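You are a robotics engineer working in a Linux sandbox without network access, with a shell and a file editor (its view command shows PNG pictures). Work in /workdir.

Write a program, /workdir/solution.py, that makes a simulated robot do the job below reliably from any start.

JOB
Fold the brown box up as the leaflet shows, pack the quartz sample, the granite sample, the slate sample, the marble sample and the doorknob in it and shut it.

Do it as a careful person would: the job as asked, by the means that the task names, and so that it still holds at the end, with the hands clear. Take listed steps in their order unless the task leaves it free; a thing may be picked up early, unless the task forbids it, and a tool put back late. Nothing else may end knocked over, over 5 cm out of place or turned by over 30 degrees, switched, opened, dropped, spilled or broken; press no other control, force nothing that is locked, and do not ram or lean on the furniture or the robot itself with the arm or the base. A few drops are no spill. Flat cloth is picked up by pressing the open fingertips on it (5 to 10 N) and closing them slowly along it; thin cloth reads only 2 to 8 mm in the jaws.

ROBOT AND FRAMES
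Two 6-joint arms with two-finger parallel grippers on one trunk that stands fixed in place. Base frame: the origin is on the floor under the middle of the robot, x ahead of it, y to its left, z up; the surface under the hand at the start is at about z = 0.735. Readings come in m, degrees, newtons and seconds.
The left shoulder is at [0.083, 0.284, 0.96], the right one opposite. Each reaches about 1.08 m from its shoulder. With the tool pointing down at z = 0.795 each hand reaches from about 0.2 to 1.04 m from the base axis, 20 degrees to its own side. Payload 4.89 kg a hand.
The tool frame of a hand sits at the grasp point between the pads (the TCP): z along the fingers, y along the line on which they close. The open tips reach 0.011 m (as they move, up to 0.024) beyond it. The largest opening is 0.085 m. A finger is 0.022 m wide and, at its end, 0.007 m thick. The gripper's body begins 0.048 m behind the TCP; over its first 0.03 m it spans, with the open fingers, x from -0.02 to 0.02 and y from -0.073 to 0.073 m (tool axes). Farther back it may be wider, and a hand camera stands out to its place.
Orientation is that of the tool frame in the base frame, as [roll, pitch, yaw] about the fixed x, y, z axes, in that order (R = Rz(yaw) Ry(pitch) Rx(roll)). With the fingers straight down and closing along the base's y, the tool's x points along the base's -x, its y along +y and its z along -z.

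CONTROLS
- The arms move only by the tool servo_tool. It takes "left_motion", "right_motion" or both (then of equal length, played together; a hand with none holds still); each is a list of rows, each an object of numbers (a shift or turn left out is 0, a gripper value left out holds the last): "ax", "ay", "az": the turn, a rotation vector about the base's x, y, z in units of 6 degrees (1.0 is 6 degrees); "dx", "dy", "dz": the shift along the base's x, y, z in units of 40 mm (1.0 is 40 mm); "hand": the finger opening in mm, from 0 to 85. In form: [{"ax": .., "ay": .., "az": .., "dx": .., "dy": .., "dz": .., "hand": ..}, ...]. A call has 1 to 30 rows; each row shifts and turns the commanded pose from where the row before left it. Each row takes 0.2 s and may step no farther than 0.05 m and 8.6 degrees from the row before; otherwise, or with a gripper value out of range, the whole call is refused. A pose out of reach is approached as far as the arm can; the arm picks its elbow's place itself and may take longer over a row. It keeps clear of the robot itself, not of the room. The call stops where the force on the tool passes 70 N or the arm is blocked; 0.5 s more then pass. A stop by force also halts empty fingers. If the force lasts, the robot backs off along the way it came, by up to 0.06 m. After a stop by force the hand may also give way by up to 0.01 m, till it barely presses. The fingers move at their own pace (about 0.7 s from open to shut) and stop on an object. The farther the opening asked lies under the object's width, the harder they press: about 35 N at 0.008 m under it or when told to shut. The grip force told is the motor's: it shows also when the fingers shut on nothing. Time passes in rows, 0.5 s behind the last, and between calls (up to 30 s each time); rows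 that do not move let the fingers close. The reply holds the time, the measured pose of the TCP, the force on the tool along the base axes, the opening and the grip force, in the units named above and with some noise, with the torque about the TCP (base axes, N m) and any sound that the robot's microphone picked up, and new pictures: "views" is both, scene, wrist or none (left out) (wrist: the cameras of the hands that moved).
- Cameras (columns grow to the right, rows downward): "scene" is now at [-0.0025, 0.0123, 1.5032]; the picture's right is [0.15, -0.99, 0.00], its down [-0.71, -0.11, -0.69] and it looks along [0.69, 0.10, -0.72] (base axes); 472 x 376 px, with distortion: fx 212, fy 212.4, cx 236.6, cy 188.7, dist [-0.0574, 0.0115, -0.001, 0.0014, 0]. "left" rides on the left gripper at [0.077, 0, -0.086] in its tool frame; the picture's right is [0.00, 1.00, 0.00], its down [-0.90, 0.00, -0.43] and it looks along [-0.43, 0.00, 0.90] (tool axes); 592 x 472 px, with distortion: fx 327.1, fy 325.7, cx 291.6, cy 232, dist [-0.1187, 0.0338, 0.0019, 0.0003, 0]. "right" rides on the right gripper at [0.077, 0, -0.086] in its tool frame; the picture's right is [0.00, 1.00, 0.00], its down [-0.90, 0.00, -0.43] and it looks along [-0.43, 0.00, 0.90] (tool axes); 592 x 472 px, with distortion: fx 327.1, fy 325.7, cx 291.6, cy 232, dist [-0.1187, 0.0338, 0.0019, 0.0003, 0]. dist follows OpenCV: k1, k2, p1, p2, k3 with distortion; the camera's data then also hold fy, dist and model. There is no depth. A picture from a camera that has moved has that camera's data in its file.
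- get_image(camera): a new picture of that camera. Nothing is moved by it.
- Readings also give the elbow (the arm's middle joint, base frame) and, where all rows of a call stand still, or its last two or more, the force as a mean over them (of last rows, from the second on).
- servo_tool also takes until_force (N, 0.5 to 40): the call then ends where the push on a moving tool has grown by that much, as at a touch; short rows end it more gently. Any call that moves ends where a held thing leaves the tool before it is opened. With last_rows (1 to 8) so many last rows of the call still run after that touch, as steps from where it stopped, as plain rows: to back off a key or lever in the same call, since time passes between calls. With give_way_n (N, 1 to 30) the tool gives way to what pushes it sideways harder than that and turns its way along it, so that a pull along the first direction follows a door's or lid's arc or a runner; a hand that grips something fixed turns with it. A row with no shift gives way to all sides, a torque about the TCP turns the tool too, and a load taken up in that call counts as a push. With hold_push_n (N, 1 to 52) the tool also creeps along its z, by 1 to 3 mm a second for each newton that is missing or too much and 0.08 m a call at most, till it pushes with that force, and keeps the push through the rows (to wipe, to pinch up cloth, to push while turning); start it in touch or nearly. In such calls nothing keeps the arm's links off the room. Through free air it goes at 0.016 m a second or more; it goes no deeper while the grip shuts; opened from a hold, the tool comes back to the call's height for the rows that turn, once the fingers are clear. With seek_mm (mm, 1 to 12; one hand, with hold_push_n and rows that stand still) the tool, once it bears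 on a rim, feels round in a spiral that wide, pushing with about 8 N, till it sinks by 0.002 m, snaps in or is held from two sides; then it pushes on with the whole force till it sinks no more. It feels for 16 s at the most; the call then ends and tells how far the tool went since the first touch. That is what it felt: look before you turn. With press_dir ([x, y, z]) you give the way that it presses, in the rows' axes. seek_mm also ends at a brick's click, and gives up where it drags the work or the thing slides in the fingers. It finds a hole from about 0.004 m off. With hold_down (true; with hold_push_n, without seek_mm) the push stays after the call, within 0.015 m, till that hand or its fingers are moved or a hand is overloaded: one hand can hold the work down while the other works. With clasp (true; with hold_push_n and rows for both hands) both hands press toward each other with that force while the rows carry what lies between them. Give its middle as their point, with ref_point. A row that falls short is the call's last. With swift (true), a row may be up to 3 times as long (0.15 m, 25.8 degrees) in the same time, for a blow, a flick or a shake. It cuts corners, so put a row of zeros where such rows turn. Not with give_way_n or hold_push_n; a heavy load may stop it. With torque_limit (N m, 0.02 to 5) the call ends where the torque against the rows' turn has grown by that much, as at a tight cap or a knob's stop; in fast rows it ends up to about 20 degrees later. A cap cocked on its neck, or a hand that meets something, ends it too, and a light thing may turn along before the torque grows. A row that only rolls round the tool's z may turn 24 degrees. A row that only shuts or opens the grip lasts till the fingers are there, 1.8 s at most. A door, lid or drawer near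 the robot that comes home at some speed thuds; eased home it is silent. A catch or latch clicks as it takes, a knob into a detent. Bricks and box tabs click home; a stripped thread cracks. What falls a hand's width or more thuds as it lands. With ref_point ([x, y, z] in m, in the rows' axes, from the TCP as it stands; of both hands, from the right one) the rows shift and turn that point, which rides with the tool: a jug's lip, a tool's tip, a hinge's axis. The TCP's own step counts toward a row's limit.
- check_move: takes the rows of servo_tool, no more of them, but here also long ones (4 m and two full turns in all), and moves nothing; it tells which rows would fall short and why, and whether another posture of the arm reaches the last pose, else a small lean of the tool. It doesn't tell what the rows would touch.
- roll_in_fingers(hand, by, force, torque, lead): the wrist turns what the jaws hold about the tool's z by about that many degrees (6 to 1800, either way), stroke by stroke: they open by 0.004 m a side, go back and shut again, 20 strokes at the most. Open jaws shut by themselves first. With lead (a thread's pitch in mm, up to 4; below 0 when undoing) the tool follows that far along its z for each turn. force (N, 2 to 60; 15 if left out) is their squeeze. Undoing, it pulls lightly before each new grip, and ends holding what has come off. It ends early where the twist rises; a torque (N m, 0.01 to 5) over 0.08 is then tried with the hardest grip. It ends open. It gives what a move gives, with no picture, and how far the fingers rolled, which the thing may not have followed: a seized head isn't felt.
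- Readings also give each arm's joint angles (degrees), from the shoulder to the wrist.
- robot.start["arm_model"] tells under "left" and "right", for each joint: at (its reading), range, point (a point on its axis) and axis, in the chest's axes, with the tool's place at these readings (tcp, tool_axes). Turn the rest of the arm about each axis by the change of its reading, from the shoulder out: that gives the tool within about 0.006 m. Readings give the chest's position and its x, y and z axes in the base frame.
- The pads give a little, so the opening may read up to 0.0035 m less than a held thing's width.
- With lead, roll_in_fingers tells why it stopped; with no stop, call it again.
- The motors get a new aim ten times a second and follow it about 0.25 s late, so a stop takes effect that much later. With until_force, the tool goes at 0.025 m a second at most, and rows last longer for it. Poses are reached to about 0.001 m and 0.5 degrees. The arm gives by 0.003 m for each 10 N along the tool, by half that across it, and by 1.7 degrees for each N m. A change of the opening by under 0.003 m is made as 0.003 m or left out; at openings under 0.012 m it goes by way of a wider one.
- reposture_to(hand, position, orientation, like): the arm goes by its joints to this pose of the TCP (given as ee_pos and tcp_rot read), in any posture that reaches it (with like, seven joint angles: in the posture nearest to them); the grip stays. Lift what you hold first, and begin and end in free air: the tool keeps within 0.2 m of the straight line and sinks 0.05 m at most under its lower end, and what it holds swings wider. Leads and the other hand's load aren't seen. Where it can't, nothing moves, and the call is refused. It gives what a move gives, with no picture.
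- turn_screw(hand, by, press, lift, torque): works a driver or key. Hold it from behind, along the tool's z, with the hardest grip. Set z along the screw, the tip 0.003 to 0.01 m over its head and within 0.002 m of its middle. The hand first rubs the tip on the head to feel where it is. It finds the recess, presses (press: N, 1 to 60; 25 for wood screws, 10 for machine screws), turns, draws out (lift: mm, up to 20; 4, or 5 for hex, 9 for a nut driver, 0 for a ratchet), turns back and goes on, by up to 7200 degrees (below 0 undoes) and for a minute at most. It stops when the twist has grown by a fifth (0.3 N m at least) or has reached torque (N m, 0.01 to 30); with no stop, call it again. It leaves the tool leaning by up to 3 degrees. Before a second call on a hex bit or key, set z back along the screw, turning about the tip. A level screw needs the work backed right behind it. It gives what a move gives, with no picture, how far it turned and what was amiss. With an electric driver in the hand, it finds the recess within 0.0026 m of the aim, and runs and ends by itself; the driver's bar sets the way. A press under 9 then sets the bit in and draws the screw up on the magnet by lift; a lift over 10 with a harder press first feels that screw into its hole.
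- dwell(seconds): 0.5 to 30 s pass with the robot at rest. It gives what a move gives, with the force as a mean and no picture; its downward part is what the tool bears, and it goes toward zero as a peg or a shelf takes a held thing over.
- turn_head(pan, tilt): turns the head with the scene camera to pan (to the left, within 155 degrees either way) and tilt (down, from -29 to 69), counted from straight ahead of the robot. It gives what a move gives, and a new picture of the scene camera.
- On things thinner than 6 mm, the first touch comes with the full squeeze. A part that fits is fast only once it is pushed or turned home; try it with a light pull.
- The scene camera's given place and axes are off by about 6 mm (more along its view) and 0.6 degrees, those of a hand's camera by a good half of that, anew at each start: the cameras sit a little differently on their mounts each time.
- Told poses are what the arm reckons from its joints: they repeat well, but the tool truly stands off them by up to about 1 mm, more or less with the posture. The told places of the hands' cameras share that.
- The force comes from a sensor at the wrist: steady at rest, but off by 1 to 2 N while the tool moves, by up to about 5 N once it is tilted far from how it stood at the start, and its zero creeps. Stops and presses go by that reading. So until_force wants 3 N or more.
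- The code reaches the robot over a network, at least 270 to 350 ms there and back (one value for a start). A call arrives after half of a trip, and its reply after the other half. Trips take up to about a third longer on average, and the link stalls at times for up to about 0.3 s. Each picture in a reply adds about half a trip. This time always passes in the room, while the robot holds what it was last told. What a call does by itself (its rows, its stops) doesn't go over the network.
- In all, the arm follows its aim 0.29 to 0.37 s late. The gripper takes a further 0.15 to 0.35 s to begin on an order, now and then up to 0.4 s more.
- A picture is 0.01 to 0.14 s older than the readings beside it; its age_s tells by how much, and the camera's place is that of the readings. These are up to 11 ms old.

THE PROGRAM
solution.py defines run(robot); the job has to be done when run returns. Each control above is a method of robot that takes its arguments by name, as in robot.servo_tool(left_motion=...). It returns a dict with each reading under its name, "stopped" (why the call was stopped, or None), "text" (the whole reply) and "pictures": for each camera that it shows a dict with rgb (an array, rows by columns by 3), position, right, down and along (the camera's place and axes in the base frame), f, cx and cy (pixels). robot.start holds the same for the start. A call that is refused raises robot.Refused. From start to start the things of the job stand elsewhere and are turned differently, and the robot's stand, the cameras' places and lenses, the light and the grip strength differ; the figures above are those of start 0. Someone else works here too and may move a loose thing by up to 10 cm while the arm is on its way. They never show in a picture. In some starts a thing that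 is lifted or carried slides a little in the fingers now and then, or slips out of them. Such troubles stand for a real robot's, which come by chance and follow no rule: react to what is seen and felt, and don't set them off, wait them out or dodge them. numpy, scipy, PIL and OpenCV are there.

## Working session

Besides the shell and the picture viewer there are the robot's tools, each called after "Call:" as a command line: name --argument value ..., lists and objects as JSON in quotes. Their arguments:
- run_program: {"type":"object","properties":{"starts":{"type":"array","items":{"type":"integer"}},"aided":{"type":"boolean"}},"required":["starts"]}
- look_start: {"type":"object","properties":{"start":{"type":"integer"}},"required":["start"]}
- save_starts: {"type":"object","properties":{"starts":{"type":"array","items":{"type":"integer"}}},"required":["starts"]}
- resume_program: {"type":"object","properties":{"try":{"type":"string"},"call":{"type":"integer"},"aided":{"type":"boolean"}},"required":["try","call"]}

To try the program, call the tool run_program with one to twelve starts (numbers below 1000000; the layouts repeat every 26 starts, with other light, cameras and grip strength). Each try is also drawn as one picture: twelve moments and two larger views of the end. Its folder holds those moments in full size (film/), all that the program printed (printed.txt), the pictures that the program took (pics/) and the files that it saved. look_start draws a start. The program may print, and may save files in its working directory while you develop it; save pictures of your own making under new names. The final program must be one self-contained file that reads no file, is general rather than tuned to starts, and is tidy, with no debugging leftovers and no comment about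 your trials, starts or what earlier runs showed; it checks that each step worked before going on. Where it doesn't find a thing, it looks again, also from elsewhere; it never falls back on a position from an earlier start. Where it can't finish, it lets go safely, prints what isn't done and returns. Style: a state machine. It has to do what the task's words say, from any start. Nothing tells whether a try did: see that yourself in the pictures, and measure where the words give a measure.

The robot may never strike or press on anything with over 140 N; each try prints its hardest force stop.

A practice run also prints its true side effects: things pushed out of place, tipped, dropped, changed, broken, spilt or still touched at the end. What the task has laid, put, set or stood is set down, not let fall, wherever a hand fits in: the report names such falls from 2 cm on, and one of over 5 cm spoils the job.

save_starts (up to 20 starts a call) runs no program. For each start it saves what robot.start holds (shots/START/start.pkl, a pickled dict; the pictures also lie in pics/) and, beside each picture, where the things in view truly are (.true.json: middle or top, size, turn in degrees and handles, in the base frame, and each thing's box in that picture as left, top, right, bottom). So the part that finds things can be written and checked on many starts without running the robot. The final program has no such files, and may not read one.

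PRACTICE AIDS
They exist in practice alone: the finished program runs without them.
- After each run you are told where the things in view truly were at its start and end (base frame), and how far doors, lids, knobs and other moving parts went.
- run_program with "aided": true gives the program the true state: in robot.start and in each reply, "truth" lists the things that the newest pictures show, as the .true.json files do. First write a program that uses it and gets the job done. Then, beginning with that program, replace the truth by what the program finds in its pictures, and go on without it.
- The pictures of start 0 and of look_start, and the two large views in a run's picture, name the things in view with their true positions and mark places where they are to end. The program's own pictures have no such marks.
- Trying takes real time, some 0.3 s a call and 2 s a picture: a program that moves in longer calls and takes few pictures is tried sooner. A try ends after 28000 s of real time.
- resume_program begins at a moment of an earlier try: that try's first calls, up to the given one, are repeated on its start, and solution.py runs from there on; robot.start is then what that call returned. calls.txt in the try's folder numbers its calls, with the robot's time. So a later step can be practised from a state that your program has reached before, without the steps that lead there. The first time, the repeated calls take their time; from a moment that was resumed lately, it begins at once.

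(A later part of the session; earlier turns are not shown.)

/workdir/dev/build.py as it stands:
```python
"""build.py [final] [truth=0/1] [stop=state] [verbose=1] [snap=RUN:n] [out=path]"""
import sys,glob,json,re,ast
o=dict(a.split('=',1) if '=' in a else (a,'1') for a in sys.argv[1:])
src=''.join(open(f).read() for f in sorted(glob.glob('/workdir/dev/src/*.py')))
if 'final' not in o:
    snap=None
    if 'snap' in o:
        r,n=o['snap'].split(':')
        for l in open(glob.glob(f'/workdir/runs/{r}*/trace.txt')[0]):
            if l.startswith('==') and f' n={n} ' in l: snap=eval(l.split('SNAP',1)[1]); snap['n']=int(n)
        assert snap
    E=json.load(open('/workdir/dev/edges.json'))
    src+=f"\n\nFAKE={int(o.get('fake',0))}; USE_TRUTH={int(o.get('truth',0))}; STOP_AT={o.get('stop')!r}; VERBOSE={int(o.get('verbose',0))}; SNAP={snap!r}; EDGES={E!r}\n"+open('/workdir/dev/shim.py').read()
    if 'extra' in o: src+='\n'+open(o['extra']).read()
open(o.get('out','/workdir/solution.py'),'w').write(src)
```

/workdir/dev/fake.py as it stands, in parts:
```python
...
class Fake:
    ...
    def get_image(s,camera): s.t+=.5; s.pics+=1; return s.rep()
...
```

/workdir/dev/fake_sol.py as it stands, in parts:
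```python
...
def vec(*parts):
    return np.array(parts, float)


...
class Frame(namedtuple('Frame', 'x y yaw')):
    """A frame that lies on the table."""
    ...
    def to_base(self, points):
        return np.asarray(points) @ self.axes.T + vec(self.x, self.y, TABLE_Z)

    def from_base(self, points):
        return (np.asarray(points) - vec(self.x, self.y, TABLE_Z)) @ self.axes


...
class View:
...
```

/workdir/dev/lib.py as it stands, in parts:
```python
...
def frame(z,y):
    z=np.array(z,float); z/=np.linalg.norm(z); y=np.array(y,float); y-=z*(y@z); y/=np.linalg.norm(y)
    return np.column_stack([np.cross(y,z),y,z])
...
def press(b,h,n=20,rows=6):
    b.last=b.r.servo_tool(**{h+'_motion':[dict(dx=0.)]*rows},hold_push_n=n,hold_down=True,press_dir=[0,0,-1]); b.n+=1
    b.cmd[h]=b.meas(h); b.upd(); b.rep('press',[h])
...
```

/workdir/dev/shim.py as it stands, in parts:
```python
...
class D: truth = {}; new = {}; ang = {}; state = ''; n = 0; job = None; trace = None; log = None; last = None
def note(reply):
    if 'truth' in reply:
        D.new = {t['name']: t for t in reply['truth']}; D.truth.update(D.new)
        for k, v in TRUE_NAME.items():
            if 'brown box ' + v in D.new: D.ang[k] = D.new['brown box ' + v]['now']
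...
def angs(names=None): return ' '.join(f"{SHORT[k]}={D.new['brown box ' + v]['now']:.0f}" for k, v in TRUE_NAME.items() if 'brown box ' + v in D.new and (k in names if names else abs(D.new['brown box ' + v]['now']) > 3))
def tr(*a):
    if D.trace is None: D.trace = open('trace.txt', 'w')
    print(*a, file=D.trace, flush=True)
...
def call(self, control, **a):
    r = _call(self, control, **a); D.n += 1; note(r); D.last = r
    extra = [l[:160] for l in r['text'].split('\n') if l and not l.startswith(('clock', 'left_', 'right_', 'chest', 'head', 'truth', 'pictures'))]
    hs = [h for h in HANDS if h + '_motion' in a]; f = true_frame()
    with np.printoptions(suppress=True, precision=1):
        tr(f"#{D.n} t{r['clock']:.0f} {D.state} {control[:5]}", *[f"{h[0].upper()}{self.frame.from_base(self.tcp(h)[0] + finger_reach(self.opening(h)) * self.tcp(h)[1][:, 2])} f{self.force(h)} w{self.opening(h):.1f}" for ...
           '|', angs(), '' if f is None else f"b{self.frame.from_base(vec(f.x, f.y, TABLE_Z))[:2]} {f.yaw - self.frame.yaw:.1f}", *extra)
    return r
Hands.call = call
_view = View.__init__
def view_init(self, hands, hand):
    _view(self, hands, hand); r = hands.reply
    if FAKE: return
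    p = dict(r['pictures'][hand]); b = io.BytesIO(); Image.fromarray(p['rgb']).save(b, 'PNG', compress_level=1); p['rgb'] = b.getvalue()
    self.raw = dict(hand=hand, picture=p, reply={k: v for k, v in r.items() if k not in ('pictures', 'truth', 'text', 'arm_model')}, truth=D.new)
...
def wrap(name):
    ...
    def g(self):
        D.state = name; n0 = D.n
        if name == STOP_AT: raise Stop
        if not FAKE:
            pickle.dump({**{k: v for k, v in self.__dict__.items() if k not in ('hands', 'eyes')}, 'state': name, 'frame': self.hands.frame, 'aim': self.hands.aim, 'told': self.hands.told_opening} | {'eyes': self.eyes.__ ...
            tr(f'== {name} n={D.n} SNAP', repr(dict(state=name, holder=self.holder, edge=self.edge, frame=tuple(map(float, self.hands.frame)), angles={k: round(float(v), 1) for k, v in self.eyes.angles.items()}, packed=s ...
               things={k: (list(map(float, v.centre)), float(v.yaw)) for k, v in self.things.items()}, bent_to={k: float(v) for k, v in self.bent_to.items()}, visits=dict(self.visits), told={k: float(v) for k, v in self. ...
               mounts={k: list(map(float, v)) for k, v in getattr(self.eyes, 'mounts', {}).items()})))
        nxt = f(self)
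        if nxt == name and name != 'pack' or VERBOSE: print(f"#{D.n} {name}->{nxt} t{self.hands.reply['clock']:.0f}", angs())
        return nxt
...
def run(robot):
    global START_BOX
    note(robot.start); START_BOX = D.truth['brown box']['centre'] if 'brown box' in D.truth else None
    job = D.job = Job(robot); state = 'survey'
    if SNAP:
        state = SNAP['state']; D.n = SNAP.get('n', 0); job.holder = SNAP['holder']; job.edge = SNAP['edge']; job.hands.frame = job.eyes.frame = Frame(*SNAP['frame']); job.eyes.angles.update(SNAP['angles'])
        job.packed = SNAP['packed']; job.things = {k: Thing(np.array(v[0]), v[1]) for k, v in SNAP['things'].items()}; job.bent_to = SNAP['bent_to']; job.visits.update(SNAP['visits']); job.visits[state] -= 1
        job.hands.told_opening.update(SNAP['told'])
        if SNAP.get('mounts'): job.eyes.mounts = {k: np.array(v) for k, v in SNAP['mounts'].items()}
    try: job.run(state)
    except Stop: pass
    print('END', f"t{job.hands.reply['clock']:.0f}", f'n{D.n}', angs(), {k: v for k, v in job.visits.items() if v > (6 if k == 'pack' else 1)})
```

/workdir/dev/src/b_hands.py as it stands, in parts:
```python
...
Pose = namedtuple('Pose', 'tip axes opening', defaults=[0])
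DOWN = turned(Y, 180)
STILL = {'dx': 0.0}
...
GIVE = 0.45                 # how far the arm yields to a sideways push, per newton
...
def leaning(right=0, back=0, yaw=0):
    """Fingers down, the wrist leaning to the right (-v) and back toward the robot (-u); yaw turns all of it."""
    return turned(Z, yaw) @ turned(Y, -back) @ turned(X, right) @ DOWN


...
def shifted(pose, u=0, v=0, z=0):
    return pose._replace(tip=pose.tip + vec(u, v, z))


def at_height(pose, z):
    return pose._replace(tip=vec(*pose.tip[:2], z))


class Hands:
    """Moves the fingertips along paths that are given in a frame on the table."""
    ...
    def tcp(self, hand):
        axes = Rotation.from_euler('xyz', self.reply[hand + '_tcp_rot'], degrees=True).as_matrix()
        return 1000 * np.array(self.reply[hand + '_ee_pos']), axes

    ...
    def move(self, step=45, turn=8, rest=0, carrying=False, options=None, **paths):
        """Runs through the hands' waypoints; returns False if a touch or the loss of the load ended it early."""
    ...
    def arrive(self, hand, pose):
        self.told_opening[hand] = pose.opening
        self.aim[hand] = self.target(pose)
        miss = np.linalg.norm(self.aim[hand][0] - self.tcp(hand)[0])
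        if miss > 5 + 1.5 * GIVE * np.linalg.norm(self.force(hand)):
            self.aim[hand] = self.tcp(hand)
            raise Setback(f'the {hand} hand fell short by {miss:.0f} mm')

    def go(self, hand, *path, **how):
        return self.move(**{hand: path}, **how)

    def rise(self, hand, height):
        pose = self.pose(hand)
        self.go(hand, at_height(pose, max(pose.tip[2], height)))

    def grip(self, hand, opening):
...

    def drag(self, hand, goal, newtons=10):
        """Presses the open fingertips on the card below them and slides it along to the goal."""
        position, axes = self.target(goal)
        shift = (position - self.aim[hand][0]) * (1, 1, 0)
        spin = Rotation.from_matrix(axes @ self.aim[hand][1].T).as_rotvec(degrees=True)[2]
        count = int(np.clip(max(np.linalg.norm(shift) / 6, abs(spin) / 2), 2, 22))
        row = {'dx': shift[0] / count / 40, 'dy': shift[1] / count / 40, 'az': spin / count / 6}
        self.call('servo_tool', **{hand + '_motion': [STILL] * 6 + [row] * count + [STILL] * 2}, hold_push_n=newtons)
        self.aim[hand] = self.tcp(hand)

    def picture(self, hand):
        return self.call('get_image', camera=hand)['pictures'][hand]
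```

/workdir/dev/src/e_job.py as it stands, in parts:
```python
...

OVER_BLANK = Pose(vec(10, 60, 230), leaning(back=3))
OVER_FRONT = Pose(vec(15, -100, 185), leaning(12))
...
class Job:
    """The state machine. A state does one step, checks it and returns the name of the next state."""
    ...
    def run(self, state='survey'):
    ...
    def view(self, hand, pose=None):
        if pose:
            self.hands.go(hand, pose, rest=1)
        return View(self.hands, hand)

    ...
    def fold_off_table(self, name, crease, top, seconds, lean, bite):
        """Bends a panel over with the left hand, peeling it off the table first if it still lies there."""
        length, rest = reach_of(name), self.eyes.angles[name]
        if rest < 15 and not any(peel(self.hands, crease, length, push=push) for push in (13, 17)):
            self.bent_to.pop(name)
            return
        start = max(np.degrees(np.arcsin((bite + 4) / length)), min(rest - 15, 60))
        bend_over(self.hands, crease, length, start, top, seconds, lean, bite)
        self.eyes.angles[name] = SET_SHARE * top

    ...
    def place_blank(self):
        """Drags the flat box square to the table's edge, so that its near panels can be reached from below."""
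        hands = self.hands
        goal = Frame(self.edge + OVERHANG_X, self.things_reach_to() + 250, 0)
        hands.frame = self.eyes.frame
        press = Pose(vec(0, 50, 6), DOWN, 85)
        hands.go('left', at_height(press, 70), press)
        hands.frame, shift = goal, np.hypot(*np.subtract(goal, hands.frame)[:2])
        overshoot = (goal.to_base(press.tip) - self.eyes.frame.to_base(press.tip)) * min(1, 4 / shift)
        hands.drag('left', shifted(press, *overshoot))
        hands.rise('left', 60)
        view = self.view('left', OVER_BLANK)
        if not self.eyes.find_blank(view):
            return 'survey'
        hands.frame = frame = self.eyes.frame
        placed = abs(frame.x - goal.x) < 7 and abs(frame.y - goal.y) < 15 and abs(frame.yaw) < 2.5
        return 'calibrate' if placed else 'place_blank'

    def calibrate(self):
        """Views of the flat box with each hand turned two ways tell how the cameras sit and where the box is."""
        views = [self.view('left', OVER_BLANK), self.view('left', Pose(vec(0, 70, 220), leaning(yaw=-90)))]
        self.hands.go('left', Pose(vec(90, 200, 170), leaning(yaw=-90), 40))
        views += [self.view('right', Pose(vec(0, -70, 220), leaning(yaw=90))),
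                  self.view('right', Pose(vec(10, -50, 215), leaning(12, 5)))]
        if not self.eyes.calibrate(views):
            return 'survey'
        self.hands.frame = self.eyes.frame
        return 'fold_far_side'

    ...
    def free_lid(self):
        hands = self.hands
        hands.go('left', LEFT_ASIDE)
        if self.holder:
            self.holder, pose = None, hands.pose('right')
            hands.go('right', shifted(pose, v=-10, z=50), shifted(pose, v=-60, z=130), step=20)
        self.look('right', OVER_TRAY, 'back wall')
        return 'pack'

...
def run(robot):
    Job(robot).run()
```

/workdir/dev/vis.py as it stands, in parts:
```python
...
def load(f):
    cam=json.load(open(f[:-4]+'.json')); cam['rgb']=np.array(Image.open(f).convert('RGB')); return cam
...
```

```bash
cd /workdir/dev && python3 - <<'E'
p='src/b_hands.py'; s=open(p).read()
s=s.replace("return self.call('get_image', camera=hand)['pictures'][hand]","return self.robot.get_image(camera=hand)['pictures'][hand]")
open(p,'w').write(s)
p='shim.py'; s=open(p).read()
s=s.replace('''_view = View.__init__''','''def picture(self, hand):
    r = self.robot.get_image(camera=hand); D.n += 1; note(r); D.pic = r['pictures'][hand]
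    tr(f'#{D.n} picture {hand} |', angs())
    return D.pic
Hands.picture = picture
_view = View.__init__''').replace("p = dict(r['pictures'][hand])","p = dict(D.pic)")
s=s.replace("""            pickle.dump({**{k: v for k, v in self.__dict__.items() if k not in ('hands', 'eyes')}, 'state': name, 'frame': self.hands.frame, 'aim': self.hands.aim, 'told': self.hands.told_opening} | {'eyes': self.eyes.__dict__}, open('/dev/null', 'wb')) if 0 else None\n""","")
open(p,'w').write(s)
E
python3 -c "
import json;print([t for t in json.load(open('/workdir/shots/5/pics/000_right.true.json'))['things'] if 'quartz' in t['name'] or 'knob' in t['name']])"
python3 fake.py 19 | tail -1;python3 build.py truth=1 stop=fold_near_side verbose=1; rm -r ../runs/027*
```

```text
[{'name': 'quartz sample', 'centre': [0.72, -0.141, 0.753], 'size': [0.036, 0.056, 0.02], 'yaw': -90.0, 'tilt': 0, 'foot_top_z': [0.743, 0.763], 'box': [453, 150, 504, 204]}, {'name': 'doorknob', 'centre': [0.882, -0.107, 0.754], 'size': [0.032, 0.032, 0.022], 'yaw': -90.0, 'tilt': 0, 'foot_top_z': [0.743, 0.765], 'box': [458, 281, 488, 310]}]
19 edge 650.0 y 19 calls 207 pics 29 BAD {('calibrate', 'r'): 2} tight {('calibrate', 'r'): 9}
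```

Call:
run_program --starts '[5,18,24]' --aided true

```text
start 5: the program ran to its end; ended at 91 s after 40 calls; force stops 0; side effects: child tee was pushed out of place; sample box is still touched; picture: runs/028_start5/film.png
truly, at the start (base frame, m): brown box middle [0.794, 0.19, 0.738], turned -8.0 degrees; quartz sample middle [0.72, -0.141, 0.753], turned -90.0 degrees; brown box inside top [0.794, 0.192, 0.74], turned -8.0 degrees; granite sample middle [0.72, -0.073, 0.753], turned -90.0 degrees; slate sample middle [0.806, -0.141, 0.753], turned -90.0 degrees; marble sample middle [0.806, -0.073, 0.753], turned -90.0 degrees; doorknob middle [0.882, -0.107, 0.754], turned -90.0 degrees; brown box left side middle [0.694, 0.205, 0.737], turned to 0.1 degrees (shut 90.0, open 0.0); brown box left front ear middle [0.679, 0.099, 0.737], turned to 0.1 degrees (shut 90.0, open 0.0); brown box left back ear middle [0.71, 0.309, 0.737], turned to -0.0 degrees (shut 90.0, open 0.0); blue swatch board middle [0.8, -0.107, 0.739], turned -90.0 degrees; brown box front wall middle [0.779, 0.086, 0.738], turned to -0.1 degrees (shut 90.0, open 0.0); brown box wall top middle [0.775, 0.059, 0.738], turned to -0.0 degrees (shut 90.0, open 0.0); brown box inner wall middle [0.771, 0.032, 0.738], turned to -0.0 degrees (shut 90.0, open 0.0); brown box back wall middle [0.809, 0.295, 0.738], turned to -0.2 degrees (shut 90.0, open 0.0); brown box left lid wing middle [0.734, 0.411, 0.737], turned to 0.0 degrees (shut 90.0, open 0.0)
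truly, at the end (base frame, m): brown box middle [0.647, 0.181, 0.736], turned -1.0 degrees; brown box inside top [0.647, 0.183, 0.738], turned -1.0 degrees; granite sample middle [0.72, -0.073, 0.753], turned -90.0 degrees; slate sample middle [0.806, -0.141, 0.753], turned -90.0 degrees; marble sample middle [0.806, -0.073, 0.753], turned -90.0 degrees; brown box front wall middle [0.645, 0.075, 0.737], turned to 0.0 degrees (shut 90.0, open 0.0); brown box wall top middle [0.644, 0.048, 0.737], turned to -0.0 degrees (shut 90.0, open 0.0); brown box left side middle [0.546, 0.183, 0.737], turned to 0.3 degrees (shut 90.0, open 0.0); brown box right side middle [0.725, 0.179, 0.761], turned to 87.5 degrees (shut 90.0, open 0.0); brown box left front ear middle [0.544, 0.076, 0.737], turned to 0.1 degrees (shut 90.0, open 0.0); brown box inner wall middle [0.643, 0.021, 0.737], turned to -0.0 degrees (shut 90.0, open 0.0); brown box back wall middle [0.649, 0.287, 0.736], turned to 0.0 degrees (shut 90.0, open 0.0); brown box left back ear middle [0.549, 0.288, 0.737], turned to 0.0 degrees (shut 90.0, open 0.0); brown box right back ear middle [0.74, 0.28, 0.76], turned to -30.3 degrees (shut 90.0, open 0.0); brown box lid middle [0.652, 0.387, 0.737], turned to -0.0 degrees (shut 90.0, open 0.0); brown box right lid wing middle [0.742, 0.388, 0.737], turned to 0.1 degrees (shut 90.0, open 0.0)
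truly, parts that move: brown box left side turns from 90 (shut) to 0 (open) degrees: 0.1 at the start, 0.1 to 0.3 on the way, 0.3 at the end; brown box left front ear turns from 90 (shut) to 0 (open) degrees: 0.1 at the start, 0.1 to 0.1 on the way, 0.1 at the end; brown box left back ear turns from 90 (shut) to 0 (open) degrees: -0 at the start, -0 to -0 on the way, 0 at the end; brown box front wall turns from 90 (shut) to 0 (open) degrees: -0.1 at the start, -0.1 to 0 on the way, 0 at the end; brown box wall top turns from 90 (shut) to 0 (open) degrees: -0 at the start, -0 to -0 on the way, -0 at the end; brown box inner wall turns from 90 (shut) to 0 (open) degrees: -0 at the start, -0 to -0 on the way, -0 at the end; brown box back wall turns from 90 (shut) to 0 (open) degrees: -0.2 at the start, -0.2 to 0 on the way, 0 at the end; brown box left lid wing turns from 90 (shut) to 0 (open) degrees: 0 at the start, 0 to 0 on the way, 0 at the end
#3 survey->place_blank t3 
#9 place_blank->calibrate t18 fbe=4
#18 calibrate->fold_far_side t35 fbe=4
#40 fold_far_side->fold_near_side t91 fs=88 ffe=-30
END t91 n40 fs=88 ffe=-30 {}

start 18: the program ran to its end; ended at 48 s after 26 calls; force stops 0; side effects: none; picture: runs/028_start18/film.png
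truly, at the start (base frame, m): brown box middle [0.815, 0.201, 0.736], turned 32.0 degrees; quartz sample middle [0.742, -0.141, 0.753], turned -91.0 degrees; brown box inside top [0.814, 0.202, 0.738], turned 32.0 degrees; granite sample middle [0.742, -0.073, 0.753], turned -91.0 degrees; slate sample middle [0.828, -0.142, 0.753], turned -91.0 degrees; marble sample middle [0.828, -0.074, 0.753], turned -91.0 degrees; doorknob middle [0.904, -0.108, 0.754], turned -91.0 degrees; brown box left lid wing middle [0.627, 0.331, 0.736], turned to 0.0 degrees (shut 90.0, open 0.0); brown box left back ear middle [0.674, 0.237, 0.736], turned to 0.0 degrees (shut 90.0, open 0.0); blue swatch board middle [0.822, -0.107, 0.739], turned -91.0 degrees; brown box lid middle [0.706, 0.376, 0.736], turned to -0.0 degrees (shut 90.0, open 0.0); brown box back wall middle [0.759, 0.29, 0.736], turned to -0.0 degrees (shut 90.0, open 0.0); brown box lid flap middle [0.655, 0.457, 0.736], turned to 0.0 degrees (shut 90.0, open 0.0); brown box right lid wing middle [0.781, 0.426, 0.736], turned to 0.0 degrees (shut 90.0, open 0.0); brown box left side middle [0.729, 0.147, 0.736], turned to 0.0 degrees (shut 90.0, open 0.0); brown box right back ear middle [0.844, 0.343, 0.736], turned to 0.0 degrees (shut 90.0, open 0.0)
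truly, at the end (base frame, m): brown box middle [0.703, 0.178, 0.737], turned 9.0 degrees; quartz sample middle [0.742, -0.141, 0.753], turned -91.0 degrees; brown box inside top [0.703, 0.18, 0.738], turned 9.0 degrees; granite sample middle [0.742, -0.073, 0.753], turned -91.0 degrees; slate sample middle [0.828, -0.142, 0.753], turned -91.0 degrees; marble sample middle [0.828, -0.074, 0.753], turned -91.0 degrees; doorknob middle [0.904, -0.108, 0.754], turned -91.0 degrees; blue swatch board middle [0.822, -0.107, 0.739], turned -91.0 degrees; brown box back wall middle [0.687, 0.282, 0.736], turned to -0.0 degrees (shut 90.0, open 0.0); brown box right back ear middle [0.786, 0.297, 0.737], turned to 0.0 degrees (shut 90.0, open 0.0); brown box right side middle [0.803, 0.193, 0.737], turned to 0.0 degrees (shut 90.0, open 0.0); brown box left back ear middle [0.588, 0.266, 0.737], turned to 0.0 degrees (shut 90.0, open 0.0); brown box left side middle [0.604, 0.162, 0.737], turned to 0.0 degrees (shut 90.0, open 0.0); brown box inner wall middle [0.728, 0.02, 0.737], turned to -0.0 degrees (shut 90.0, open 0.0); brown box lid middle [0.672, 0.382, 0.736], turned to 0.0 degrees (shut 90.0, open 0.0); sample box leaflet middle [1.07, -0.082, 0.877], turned -90.0 degrees
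truly, parts that move: brown box left lid wing turns from 90 (shut) to 0 (open) degrees: 0 at the start, 0 to 0 on the way, 0 at the end; brown box left back ear turns from 90 (shut) to 0 (open) degrees: 0 at the start, 0 to 0 on the way, 0 at the end; brown box lid turns from 90 (shut) to 0 (open) degrees: -0 at the start, -0 to -0 on the way, 0 at the end; brown box back wall turns from 90 (shut) to 0 (open) degrees: -0 at the start, -0 to -0 on the way, -0 at the end; brown box lid flap turns from 90 (shut) to 0 (open) degrees: 0 at the start, 0 to 0 on the way, 0 at the end; brown box right lid wing turns from 90 (shut) to 0 (open) degrees: 0 at the start, 0 to 0 on the way, 0 at the end; brown box left side turns from 90 (shut) to 0 (open) degrees: 0 at the start, 0 to 0 on the way, 0 at the end; brown box right back ear turns from 90 (shut) to 0 (open) degrees: 0 at the start, 0 to 0 on the way, 0 at the end
#3 survey->place_blank t2 
#9 place_blank->place_blank t16 
Could not slide the flat box to the edge of the table: the left hand fell short by 6 mm
#19 place_blank->place_blank t35 
#24 place_blank->place_blank t45 
Not done: slide the flat box to the edge of the table; measure the flat box closely; fold the far side up; fold the near side up; fold the front ears in; square the sides; raise the front wall; roll the inner wall in and lock it; slide the box over to the things; fold the back ears in; raise the back wall; lay the lid back; fold the wings in; fold the flap in; let go of the lid; pack the samples and the doorknob; swing the lid over; shut the lid; slide the box back from the edge.
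END t48 n26  {'place_blank': 5}

start 24: the program ran to its end; ended at 55 s after 27 calls; force stops 0; side effects: child tee was pushed out of place; picture: runs/028_start24/film.png
truly, at the start (base frame, m): brown box middle [0.698, 0.205, 0.737], turned -31.0 degrees; quartz sample middle [0.647, -0.171, 0.753], turned -82.0 degrees; brown box inside top [0.698, 0.206, 0.738], turned -31.0 degrees; granite sample middle [0.637, -0.104, 0.753], turned -82.0 degrees; slate sample middle [0.732, -0.159, 0.753], turned -82.0 degrees; marble sample middle [0.722, -0.091, 0.753], turned -82.0 degrees; doorknob middle [0.802, -0.114, 0.754], turned -82.0 degrees; brown box left front ear middle [0.556, 0.163, 0.737], turned to 0.0 degrees (shut 90.0, open 0.0); brown box left side middle [0.611, 0.256, 0.737], turned to 0.1 degrees (shut 90.0, open 0.0); blue swatch board middle [0.721, -0.126, 0.739], turned -82.0 degrees; brown box front wall middle [0.644, 0.114, 0.737], turned to -0.0 degrees (shut 90.0, open 0.0); brown box wall top middle [0.63, 0.09, 0.737], turned to 0.0 degrees (shut 90.0, open 0.0); brown box inner wall middle [0.616, 0.067, 0.737], turned to 0.0 degrees (shut 90.0, open 0.0); brown box left back ear middle [0.665, 0.346, 0.737], turned to 0.0 degrees (shut 90.0, open 0.0); brown box back wall middle [0.751, 0.296, 0.737], turned to 0.5 degrees (shut 90.0, open 0.0); brown box right front ear middle [0.73, 0.061, 0.737], turned to -0.0 degrees (shut 90.0, open 0.0)
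truly, at the end (base frame, m): brown box middle [0.568, 0.143, 0.737], turned -9.0 degrees; quartz sample middle [0.647, -0.171, 0.753], turned -82.0 degrees; brown box inside top [0.568, 0.145, 0.738], turned -9.0 degrees; granite sample middle [0.637, -0.104, 0.753], turned -82.0 degrees; slate sample middle [0.732, -0.159, 0.753], turned -82.0 degrees; marble sample middle [0.722, -0.091, 0.753], turned -82.0 degrees; doorknob middle [0.802, -0.114, 0.754], turned -82.0 degrees; blue swatch board middle [0.721, -0.126, 0.739], turned -82.0 degrees; brown box back wall middle [0.584, 0.248, 0.737], turned to -0.0 degrees (shut 90.0, open 0.0); brown box right back ear middle [0.683, 0.232, 0.738], turned to 0.0 degrees (shut 90.0, open 0.0); brown box right front ear middle [0.65, 0.022, 0.738], turned to 0.0 degrees (shut 90.0, open 0.0); brown box right side middle [0.667, 0.128, 0.738], turned to 0.0 degrees (shut 90.0, open 0.0); brown box lid middle [0.599, 0.347, 0.738], turned to 0.6 degrees (shut 90.0, open 0.0); brown box left back ear middle [0.485, 0.263, 0.736], turned to 0.1 degrees (shut 90.0, open 0.0); brown box right lid wing middle [0.689, 0.336, 0.739], turned to 0.1 degrees (shut 90.0, open 0.0); sample box leaflet middle [0.97, -0.082, 0.877], turned -90.0 degrees
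truly, parts that move: brown box left front ear turns from 90 (shut) to 0 (open) degrees: 0 at the start, 0 to 0 on the way, 0 at the end; brown box left side turns from 90 (shut) to 0 (open) degrees: 0.1 at the start, 0.1 to 0.1 on the way, 0.1 at the end; brown box front wall turns from 90 (shut) to 0 (open) degrees: -0 at the start, -0 to -0 on the way, 0 at the end; brown box wall top turns from 90 (shut) to 0 (open) degrees: 0 at the start, 0 to 0 on the way, 0 at the end; brown box inner wall turns from 90 (shut) to 0 (open) degrees: 0 at the start, 0 to 0 on the way, 0 at the end; brown box left back ear turns from 90 (shut) to 0 (open) degrees: 0 at the start, 0 to 0.1 on the way, 0.1 at the end; brown box back wall turns from 90 (shut) to 0 (open) degrees: 0.5 at the start, 0 to 0.5 on the way, -0 at the end; brown box right front ear turns from 90 (shut) to 0 (open) degrees: -0 at the start, -0 to -0 on the way, 0 at the end
#3 survey->place_blank t3 
#9 place_blank->place_blank t18 
Could not slide the flat box to the edge of the table: the left hand fell short by 6 mm
Could not slide the flat box to the edge of the table: the left hand fell short by 6 mm
#25 place_blank->place_blank t51 
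Not done: slide the flat box to the edge of the table; measure the flat box closely; fold the far side up; fold the near side up; fold the front ears in; square the sides; raise the front wall; roll the inner wall in and lock it; slide the box over to the things; fold the back ears in; raise the back wall; lay the lid back; fold the wings in; fold the flap in; let go of the lid; pack the samples and the doorknob; swing the lid over; shut the lid; slide the box back from the edge.
END t54 n27  {'place_blank': 5}
```

```bash
ls /workdir/runs | tail -5
```

```text
025_start0
026_start0
028_start18
028_start24
028_start5
```

```bash
cd /workdir/runs; ls -l --time-style=full-iso 028_*/calls.txt 028_*/pics/000_left.png 028_*/trace.txt| awk '{print $7,$9}'; grep -v SNAP 028_start18/trace.txt | cut -c1-230 | sed -n '5,24p'; echo; grep -v SNAP 028_start5/trace.txt | cut -c1-200 | sed -n '6,14p;26,60p'
```

```text
00:00:00.000000000 028_start18/calls.txt
00:00:00.000000000 028_start18/pics/000_left.png
03:21:38.759943005 028_start18/trace.txt
00:00:00.000000000 028_start24/calls.txt
00:00:00.000000000 028_start24/pics/000_left.png
03:24:58.955952575 028_start24/trace.txt
00:00:00.000000000 028_start5/calls.txt
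00:00:00.000000000 028_start5/pics/000_left.png
03:25:53.683955191 028_start5/trace.txt
#3 picture right | 
   EYES things {'granite sample': (array([742., -73., 753.]), -1), 'marble sample': (array([828., -74., 753.]), -1), 'quartz sample': (array([ 742., -141.,  753.]), -1), 'slate sample': (array([ 828., -142.,  753.]), -1), 'doorkno
#4 t6 place_blank servo L[-0.3 50.5  5.8] f[-0.1  0.2  0.1] w85.2 |  b[-0.  -0.2] -0.0 left joints allow a turn about the tool's z of: [210.0, -140.0]
#5 t11 place_blank servo L[-1.8 48.6  0.7] f[3.7 0.  9.7] w87.6 |  b[25.8  0. ] 14.7 left joints allow a turn about the tool's z of: [180.0, -170.0]
#6 t13 place_blank servo L[-4.1 49.6 54.5] f[ 0.7  0.1 -0.8] w85.2 |  b[25.8  0. ] 14.7 left joints allow a turn about the tool's z of: [180.0, -170.0] stopped in row 2 (left hand): the held thing left the tool; the commanded pose
#7 t14 place_blank servo L[-2.1 48.7 60.1] f[0.2 0.2 0.2] w85.2 |  b[25.8  0. ] 14.7 left joints allow a turn about the tool's z of: [180.0, -170.0]
#8 t16 place_blank servo L[  9.1  60.  230.1] f[ 0.3  0.1 -0.4] w0.0 |  b[26.   0.3] 14.8 left joints allow a turn about the tool's z of: [180.0, -170.0]
#9 picture left | 
   EYES find_blank True [722.  177.3  14.8]  cpu 0.0
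#10 t18 place_blank servo L[-0.1 50.1  5.4] f[0.2 0.1 0.3] w84.8 |  b[-0.2 -0.1] -0.1 left joints allow a turn about the tool's z of: [190.0, -150.0]
#11 t22 place_blank servo L[-0.7 50.3  1.9] f[ 3.5 -1.2  9.7] w86.4 |  b[15.9  0.2] 11.6 left joints allow a turn about the tool's z of: [180.0, -170.0]
#12 t24 place_blank servo L[-3.2 49.9 55.1] f[ 0.1  0.1 -0.2] w85.2 |  b[15.1  0.4] 11.3 left joints allow a turn about the tool's z of: [180.0, -170.0]
#13 t25 place_blank servo L[ -2.7  49.8 110.1] f[ 0.2 -0.1 -0.2] w85.2 |  b[15.1  0.4] 11.3 left joints allow a turn about the tool's z of: [180.0, -170.0]
#14 t26 place_blank servo R[ 118.6 -265.9  235.3] f[-0.6 -0.2  0.4] w85.2 |  b[15.1  0.4] 11.3 right joints allow a turn about the tool's z of: [160.0, -190.0]
#15 t28 place_blank servo L[ 0.7 50.2  6. ] f[ 0.1 -0.1  0.4] w84.8 |  b[-10.5   2.8] -3.5 left joints allow a turn about the tool's z of: [190.0, -150.0]
#16 t32 place_blank servo L[ 0.4 50.   1.7] f[ 3.9 -1.   9.8] w86.0 |  b[7.4 1. ] 8.9 left joints allow a turn about the tool's z of: [180.0, -170.0]
#17 t33 place_blank servo L[-1.7 51.1 55.7] f[ 0.2  0.  -0.3] w84.8 |  b[7.3 1. ] 9.0 left joints allow a turn about the tool's z of: [180.0, -170.0]
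#18 t35 place_blank servo L[  8.   60.6 226.1] f[ 0.3  0.  -0.1] w0.0 |  b[7.4 1.1] 9.0 left joints allow a turn about the tool's z of: [180.0, -170.0]
#19 picture left | 
   EYES find_blank True [703.4 178.1   9. ]  cpu 0.0

   EYES things {'granite sample': (array([720., -73., 753.]), 0), 'marble sample': (array([806., -73., 753.]), 0), 'quartz sample': (array([ 720., -141.,  753.]), 0), 'slate sample': (array([ 806., -1
#4 t7 place_blank servo L[ 0.3 50.1  6.6] f[-0.4 -0.1  0.6] w85.1 | fbe=4 b[ 0. -0.] -0.0 left joints allow a turn about the tool's z of: [170.0, -180.0]
#5 t14 place_blank servo L[-1.5 49.5  0.6] f[ 3.4 -0.3  8.2] w87.0 | fbe=4 b[1.1 2.6] -2.3 left joints allow a turn about the tool's z of: [180.0, -170.0]
#6 t15 place_blank servo L[-3.8 49.2 55.6] f[ 0.2 -0.5 -0.3] w85.1 | fbe=4 b[1.3 2.7] -2.2 left joints allow a turn about the tool's z of: [180.0, -170.0] stopped in row 2 (left hand): the held thing 
#7 t16 place_blank servo L[-1.5 49.3 60. ] f[-0.3 -0.4 -0.1] w85.1 | fbe=4 b[1.3 2.7] -2.2 left joints allow a turn about the tool's z of: [180.0, -170.0]
#8 t18 place_blank servo L[ 10.1  60.1 229.9] f[ 0.2 -0.8 -0.3] w0.0 | fbe=4 b[1.4 2.8] -2.2 left joints allow a turn about the tool's z of: [180.0, -170.0]
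#9 picture left | fbe=4
   EYES find_blank True [647.4 179.8  -2.2]  cpu 0.0
#10 t20 calibrate servo L[ 10.2  59.9 229.7] f[ 0.2 -0.7  0.2] w0.0 | fbe=4 b[0. 0.] 0.0 left joints allow a turn about the tool's z of: [170.0, -170.0]
#21 t44 fold_far_side servo L[111.7  30.    8.3] f[-1.  -0.5  0.4] w39.9 | fbe=4 b[0.5 0.6] 0.0 left joints allow a turn about the tool's z of: [90.0, -260.0]
#22 t46 fold_far_side servo L[110.5  30.    2.7] f[-1.4 -1.8  3.7] w39.9 | fbe=4 b[0.5 0.6] 0.0 left joints allow a turn about the tool's z of: [90.0, -260.0]
#23 t48 fold_far_side servo L[103.5  30.7   3.2] f[ 8.2  1.1 -0.5] w41.0 | fbe=4 b[0.5 0.6] 0.0 left joints allow a turn about the tool's z of: [90.0, -260.0]
#24 t50 fold_far_side servo L[103.   31.3   3.4] f[11.   1.8 -0.4] w41.0 | fs=3 fbe=4 b[0.1 0.8] 0.4 left joints allow a turn about the tool's z of: [90.0, -260.0]
#25 t53 fold_far_side servo L[91.  30.1 29.2] f[-0.3 -0.1  0.4] w39.9 | fs=10 b[0.1 0.8] 0.4 left joints allow a turn about the tool's z of: [90.0, -260.0]
#26 t54 fold_far_side servo L[111.3  30.5  31.8] f[-1.4  0.  -0.4] w39.9 | fs=10 b[0.1 0.8] 0.4 left joints allow a turn about the tool's z of: [90.0, -260.0]
#27 t56 fold_far_side servo L[111.3  30.2   7.3] f[-1.  -0.4  0.4] w39.9 | fs=10 b[0.1 0.8] 0.4 left joints allow a turn about the tool's z of: [90.0, -260.0]
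#28 t58 fold_far_side servo L[110.9  30.1   2.7] f[-1.5  0.3  2.4] w39.9 | fs=10 b[0.1 1. ] 0.4 left joints allow a turn about the tool's z of: [90.0, -260.0]
#29 t61 fold_far_side servo L[102.3  30.2   3. ] f[ 4.1 -0.7  0.5] w40.3 | fs=10 b[0.1 1. ] 0.4 left joints allow a turn about the tool's z of: [90.0, -260.0]
#30 t63 fold_far_side servo L[101.1  30.7   3.9] f[12.4  0.4  2.2] w41.4 | fs=12 b[0.1 1. ] 0.4 left joints allow a turn about the tool's z of: [90.0, -260.0]
#31 t65 fold_far_side servo L[100.4  31.3   4.2] f[13.6  1.   2.4] w42.2 | fs=12 b[-0.5  1.2] 0.7 left joints allow a turn about the tool's z of: [90.0, -260.0]
#32 t67 fold_far_side servo L[89.7 31.4 26.9] f[7.8 1.5 1.8] w41.0 | fs=43 b[-0.5  1.2] 0.7 left joints allow a turn about the tool's z of: [90.0, -260.0]
#33 t69 fold_far_side servo L[110.8  30.   31.8] f[-0.3 -0.5  0.1] w39.9 | fs=18 b[-0.5  1.2] 0.7 left joints allow a turn about the tool's z of: [90.0, -260.0]
#34 t71 fold_far_side servo L[116.8  30.5  31.5] f[-1.  -0.3  0.1] w23.9 | fs=18 b[-0.5  1.2] 0.7 left joints allow a turn about the tool's z of: [90.0, -260.0]
#35 t72 fold_far_side servo L[116.6  30.2   9.6] f[-0.8 -0.6  0.5] w23.9 | fs=18 b[-0.5  1.2] 0.7 left joints allow a turn about the tool's z of: [90.0, -260.0]
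#36 t77 fold_far_side servo L[34.8 30.  23.4] f[ 5.4 -0.8 17. ] w24.7 | fs=146 ffe=-24 fbe=-24 b[-0.5  1.2] 0.7 left joints allow a turn about the tool's z of: [90.0, -260.0]
#37 t86 fold_far_side dwell | fs=155 ffe=-59 fbe=-59 b[-0.5  1.2] 0.7
#38 t88 fold_far_side servo L[112.5  30.4  76.5] f[-1.4 -0.3 -0.5] w23.9 | fs=88 ffe=-30 fbe=-30 b[-0.5  1.2] 0.7 left joints allow a turn about the tool's z of: [90.0, -260.0]
#39 t91 fold_far_side servo L[ 29.5  90.3 184.6] f[ 0.3 -0.9 -0.4] w23.9 | fs=88 ffe=-30 b[-0.5  1.2] 0.7 left joints allow a turn about the tool's z of: [80.0, -260.0]
#40 picture left | fs=88 ffe=-30
   EYES track True [646.8 180.8  -1.4] {'fs': 88} cpu 0.0
```

```bash
cd /workdir; ls runs/028_start5/pics/*.png runs/028_start24/pics/*.png| tr '\n' ' '; python3 - <<'E'
from PIL import Image
import glob
fs=sorted(glob.glob('runs/028_start5/pics/*left.png'))[1:4]+sorted(glob.glob('runs/028_start24/pics/*left.png'))[1:4]
m=Image.new('RGB',(592*3,472*2))
for i,f in enumerate(fs): m.paste(Image.open(f),(592*(i%3),472*(i//3)))
m.save('dev/t.png')
E
```

```text
runs/028_start24/pics/000_left.png runs/028_start24/pics/000_right.png runs/028_start24/pics/000_scene.png runs/028_start24/pics/001_left.png runs/028_start24/pics/003_right.png runs/028_start24/pics/011_left.png runs/028_start24/pics/032_left.png runs/028_start5/pics/000_left.png runs/028_start5/pics/000_right.png runs/028_start5/pics/000_scene.png runs/028_start5/pics/001_left.png runs/028_start5/pics/003_right.png runs/028_start5/pics/011_left.png runs/028_start5/pics/014_left.png runs/028_start5/pics/017_left.png runs/028_start5/pics/021_right.png runs/028_start5/pics/023_right.png runs/028_start5/pics/053_left.png 
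```

View /workdir/dev/t.png

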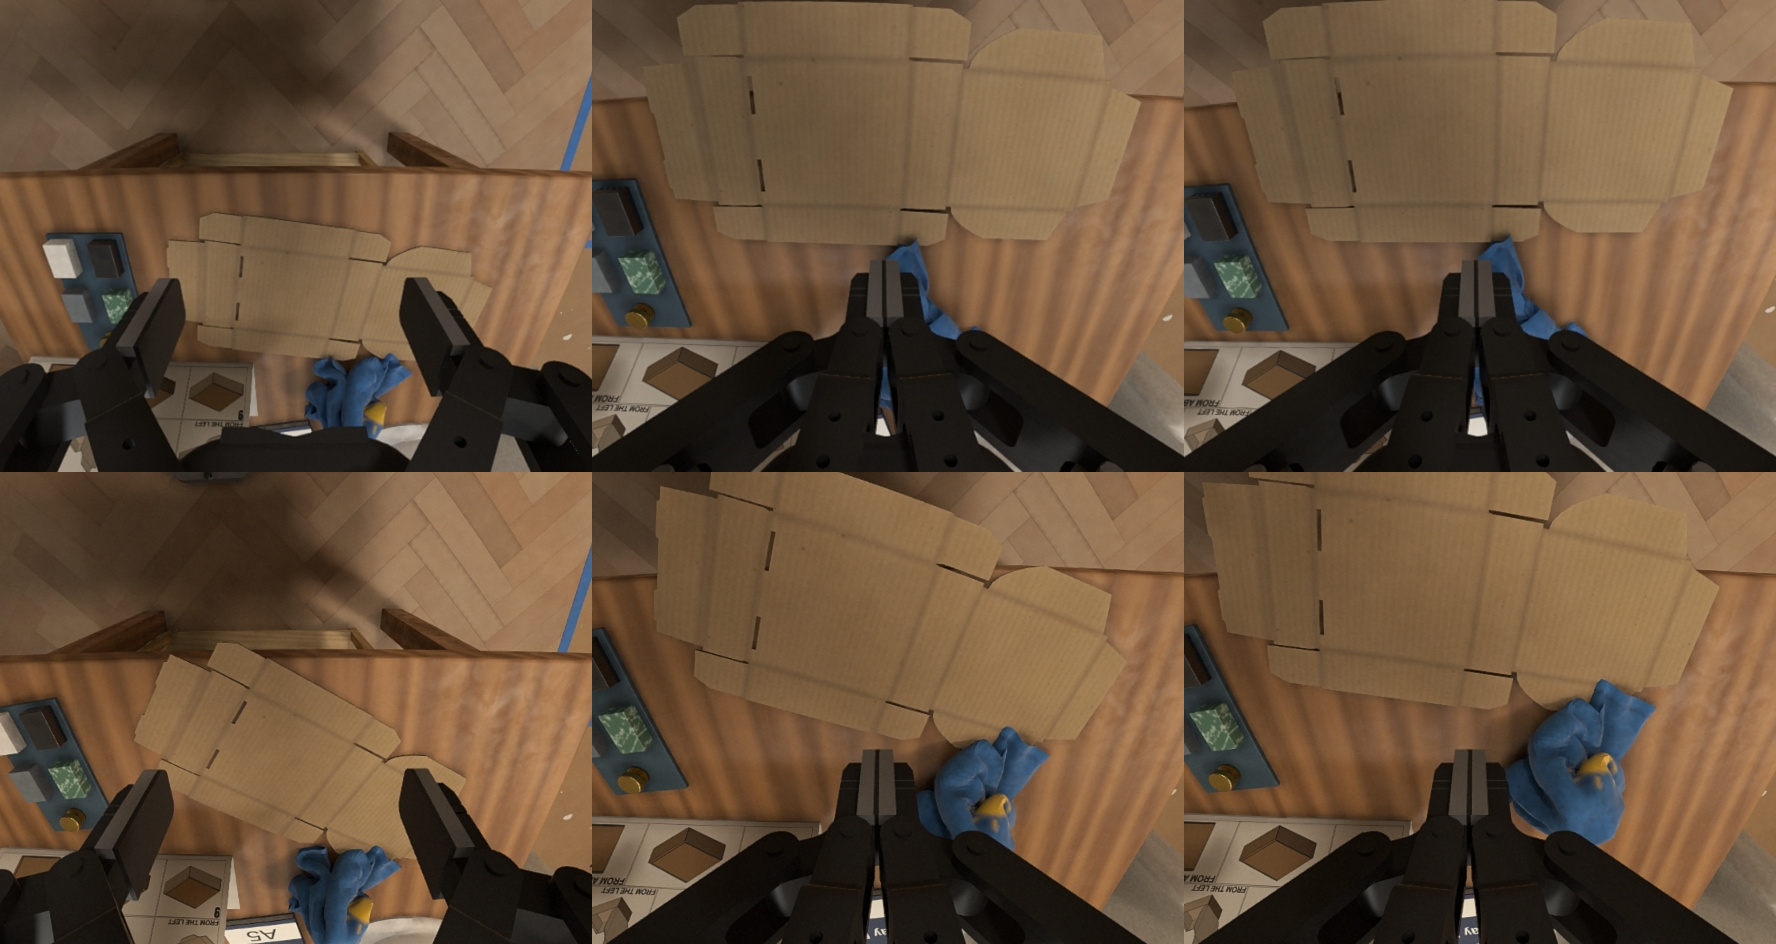

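```bash
cd /workdir/runs; grep -h -o "stopped in.*" 028*/trace.txt | sort | uniq -c | cut -c1-300; grep -v SNAP 028_start24/trace.txt | grep -v EYES | sed 's/left joints allow.*\]//' | cut -c1-150 | sed -n '4,22p'
```

```text
      4 stopped in row 2 (left hand): the held thing left the tool; the commanded pose is now the measured one
#4 t6 place_blank servo L[ 0.1 50.4  5.6] f[-0.2  0.1  0.3] w85.2 |  b[0.1 0.1] -0.0 
#5 t13 place_blank servo L[-1.9 49.2  0.9] f[4.6 1.1 9.8] w87.2 |  b[ 0.6 14.6] -18.1 
#6 t15 place_blank servo L[-4.3 48.9 54.3] f[-0.1  0.4  0. ] w85.2 |  b[ 0.6 14.8] -18.2  stopped in row 2 (left hand): the held thing left the tool; 
#7 t16 place_blank servo L[-2.4 49.  59.9] f[ 0.3  0.4 -0.3] w85.2 |  b[ 0.6 14.8] -18.2 
#8 t18 place_blank servo L[  9.5  60.4 229.9] f[-0.1  0.2 -0.5] w0.0 |  b[ 0.6 14.8] -18.3 
#9 picture left | 
#10 t21 place_blank servo L[-0.4 49.6  6. ] f[-0.   0.1  0.5] w85.2 |  b[-0.  -0.1] 0.0 
#11 t25 place_blank servo L[-1.8 47.9  1.8] f[ 3.1  2.1 10. ] w86.0 |  b[-9.   4.8] -14.8 
#12 t27 place_blank servo L[-4.8 47.7 55.3] f[-0.3  0.6  0.2] w85.2 |  b[-9.1  4.9] -14.9 
#13 t28 place_blank servo L[ -4.5  47.4 110.5] f[-0.4  0.  -0.4] w85.2 |  b[-9.1  4.9] -14.9 
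#14 t30 place_blank servo R[ 118.6 -244.6  234.8] f[-0.5 -0.2 -0.4] w85.2 |  b[-9.1  4.9] -14.9 right joints allow a turn about the tool's z of: [150.
#15 t32 place_blank servo L[-0.8 49.8  6.7] f[-0.1 -0.1  0.4] w85.2 |  b[ -6.1 -12.4] 3.4 
#16 t36 place_blank servo L[-1.5 47.7  1.9] f[4.5 2.1 9.9] w86.0 |  b[-19.   -4.9] -11.9 
#17 t37 place_blank servo L[-4.8 47.  55.5] f[ 0.   0.4 -0.4] w85.2 |  b[-19.   -4.9] -12.0 
#18 t39 place_blank servo L[ -4.5  46.7 110.7] f[-0.2 -0.1  0.1] w85.2 |  b[-19.   -4.9] -12.0 
#19 t40 place_blank servo R[ 118.6 -244.5  234.8] f[-0.3  0.2 -0.6] w85.2 |  b[-19.   -4.9] -12.0 right joints allow a turn about the tool's z of: [15
#20 t42 place_blank servo L[ 0.2 49.8  6.3] f[-0.3 -0.2  0.4] w85.2 |  b[-12.4 -24.9] 6.2 
#21 t47 place_blank servo L[-2.1 47.4  1.9] f[2.8 1.8 8.4] w86.4 |  b[-28.2 -15.4] -8.5 
#22 t48 place_blank servo L[-4.8 46.4 54.7] f[ 0.  -0.1  0. ] w85.2 |  b[-28.3 -15.8] -8.9  stopped in row 2 (left hand): the held thing left the tool
```

```bash
cd /workdir/dev && python3 - <<'E'
import re
p='src/b_hands.py'; s=open(p).read()
a=s.index('    def drag('); b=s.index('    def picture(')
s=s[:a]+'''    def drag(self, goal, **presses):
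        """Presses the fingertips on the card below them and slides it along until the frame lies at the goal."""
        start, change = np.array(self.frame), np.subtract(goal, self.frame)
        count = int(np.clip(max(np.hypot(*change[:2]) / 7, abs(change[2]) / 1.5), 3, 22))
        stops = [Frame(*(start + share * change)) for share in np.linspace(0, 1, count + 1)[1:]]
        paths = {hand: [pose._replace(tip=self.frame.from_base(stop.to_base(pose.tip)),
                                      axes=self.frame.axes.T @ stop.axes @ pose.axes) for stop in stops]
                 for hand, pose in presses.items()}
        rows, _ = self.rows(paths, 45, 8)
        self.call('servo_tool', **{hand + '_motion': [STILL] * 6 + rows[hand] + [STILL] * 2 for hand in rows},
                  hold_push_n=10, press_dir=[0, 0, -1])
        self.frame = goal
        for hand in presses:
            self.aim[hand] = self.tcp(hand)

'''+s[b:]
s=s.replace("if miss > 5 + 1.5 * GIVE","if miss > 18 + GIVE")
s=s.replace('''        self.go(hand, at_height(pose, max(pose.tip[2], height)))
''','''        self.settle(hand, at_height(pose, max(pose.tip[2], height)))
''')
s=s.replace('''    def rise(self''','''    def settle(self, hand, *path, **how):
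        """A move that ends at rest in free air, where the aim can be set right after a press."""
        self.go(hand, *path, rest=1, **how)
        if np.linalg.norm(self.aim[hand][0] - self.tcp(hand)[0]) > 1.5:
            self.aim[hand] = self.tcp(hand)

    def rise(self''')
open(p,'w').write(s)
p='src/e_job.py'; s=open(p).read()
a=s.index("        press = Pose(vec(0, 50, 6), DOWN, 85)"); b=s.index("        view = self.view('left', OVER_BLANK)")
s=s[:a]+'''        left, right = Pose(vec(10, 205, 7), leaning(-8, 8)), Pose(vec(10, -105, 7), leaning(20, 18))
        hands.move(left=[at_height(left, 90), left], right=[at_height(right, 90), right])
        hands.drag(goal._replace(x=goal.x - 2), left=left, right=right)
        hands.rise('left', 60)
        hands.settle('right', at_height(right, 60), shifted(right, v=-150, z=150))
'''+s[b:]
s=s.replace("self.hands.go(hand, pose, rest=1)","self.hands.settle(hand, pose)")
s=s.replace("for push in (13, 17))","for push in (15, 19))")
s=s.replace("hands.go('right', shifted(pose, v=-10, z=50), shifted(pose, v=-60, z=130), step=20)","hands.settle('right', shifted(pose, v=-10, z=50), shifted(pose, v=-60, z=130), step=20)")
s=s.replace("Pose(vec(10, -50, 215), leaning(12, 5))","Pose(vec(5, -60, 205), leaning(14, 6))")
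s=s.replace("OVER_BLANK = Pose(vec(10, 60, 230), leaning(back=3))","OVER_BLANK = Pose(vec(0, 60, 240), leaning(back=1))")
open(p,'w').write(s)
p='shim.py'; s=open(p).read()
s=s.replace("'truth', 'pictures'))]","'truth', 'pictures', 'left joints', 'right joints'))]").replace("extra = [l[:160]","extra = [l.replace('the held thing left the tool; the commanded pose is now the measured one','LEFT')[:200]")
s=s.replace("""        nxt = f(self)
""","""        nxt = f(self)
""").replace("    try: job.run(state)","    job.STEPS = {k: k for k in Job.STEPS}\n    try: job.run(state)")
open(p,'w').write(s)
E
python3 fake.py 19 10 24 | grep edge;python3 build.py truth=1
```

```text
19 edge 650.0 y 19 calls 208 pics 29 BAD {('calibrate', 'r'): 1} tight {}
10 edge 650.0 y -23 calls 208 pics 29 BAD {} tight {}
24 edge 550.0 y -91 calls 208 pics 29 BAD {} tight {}
```

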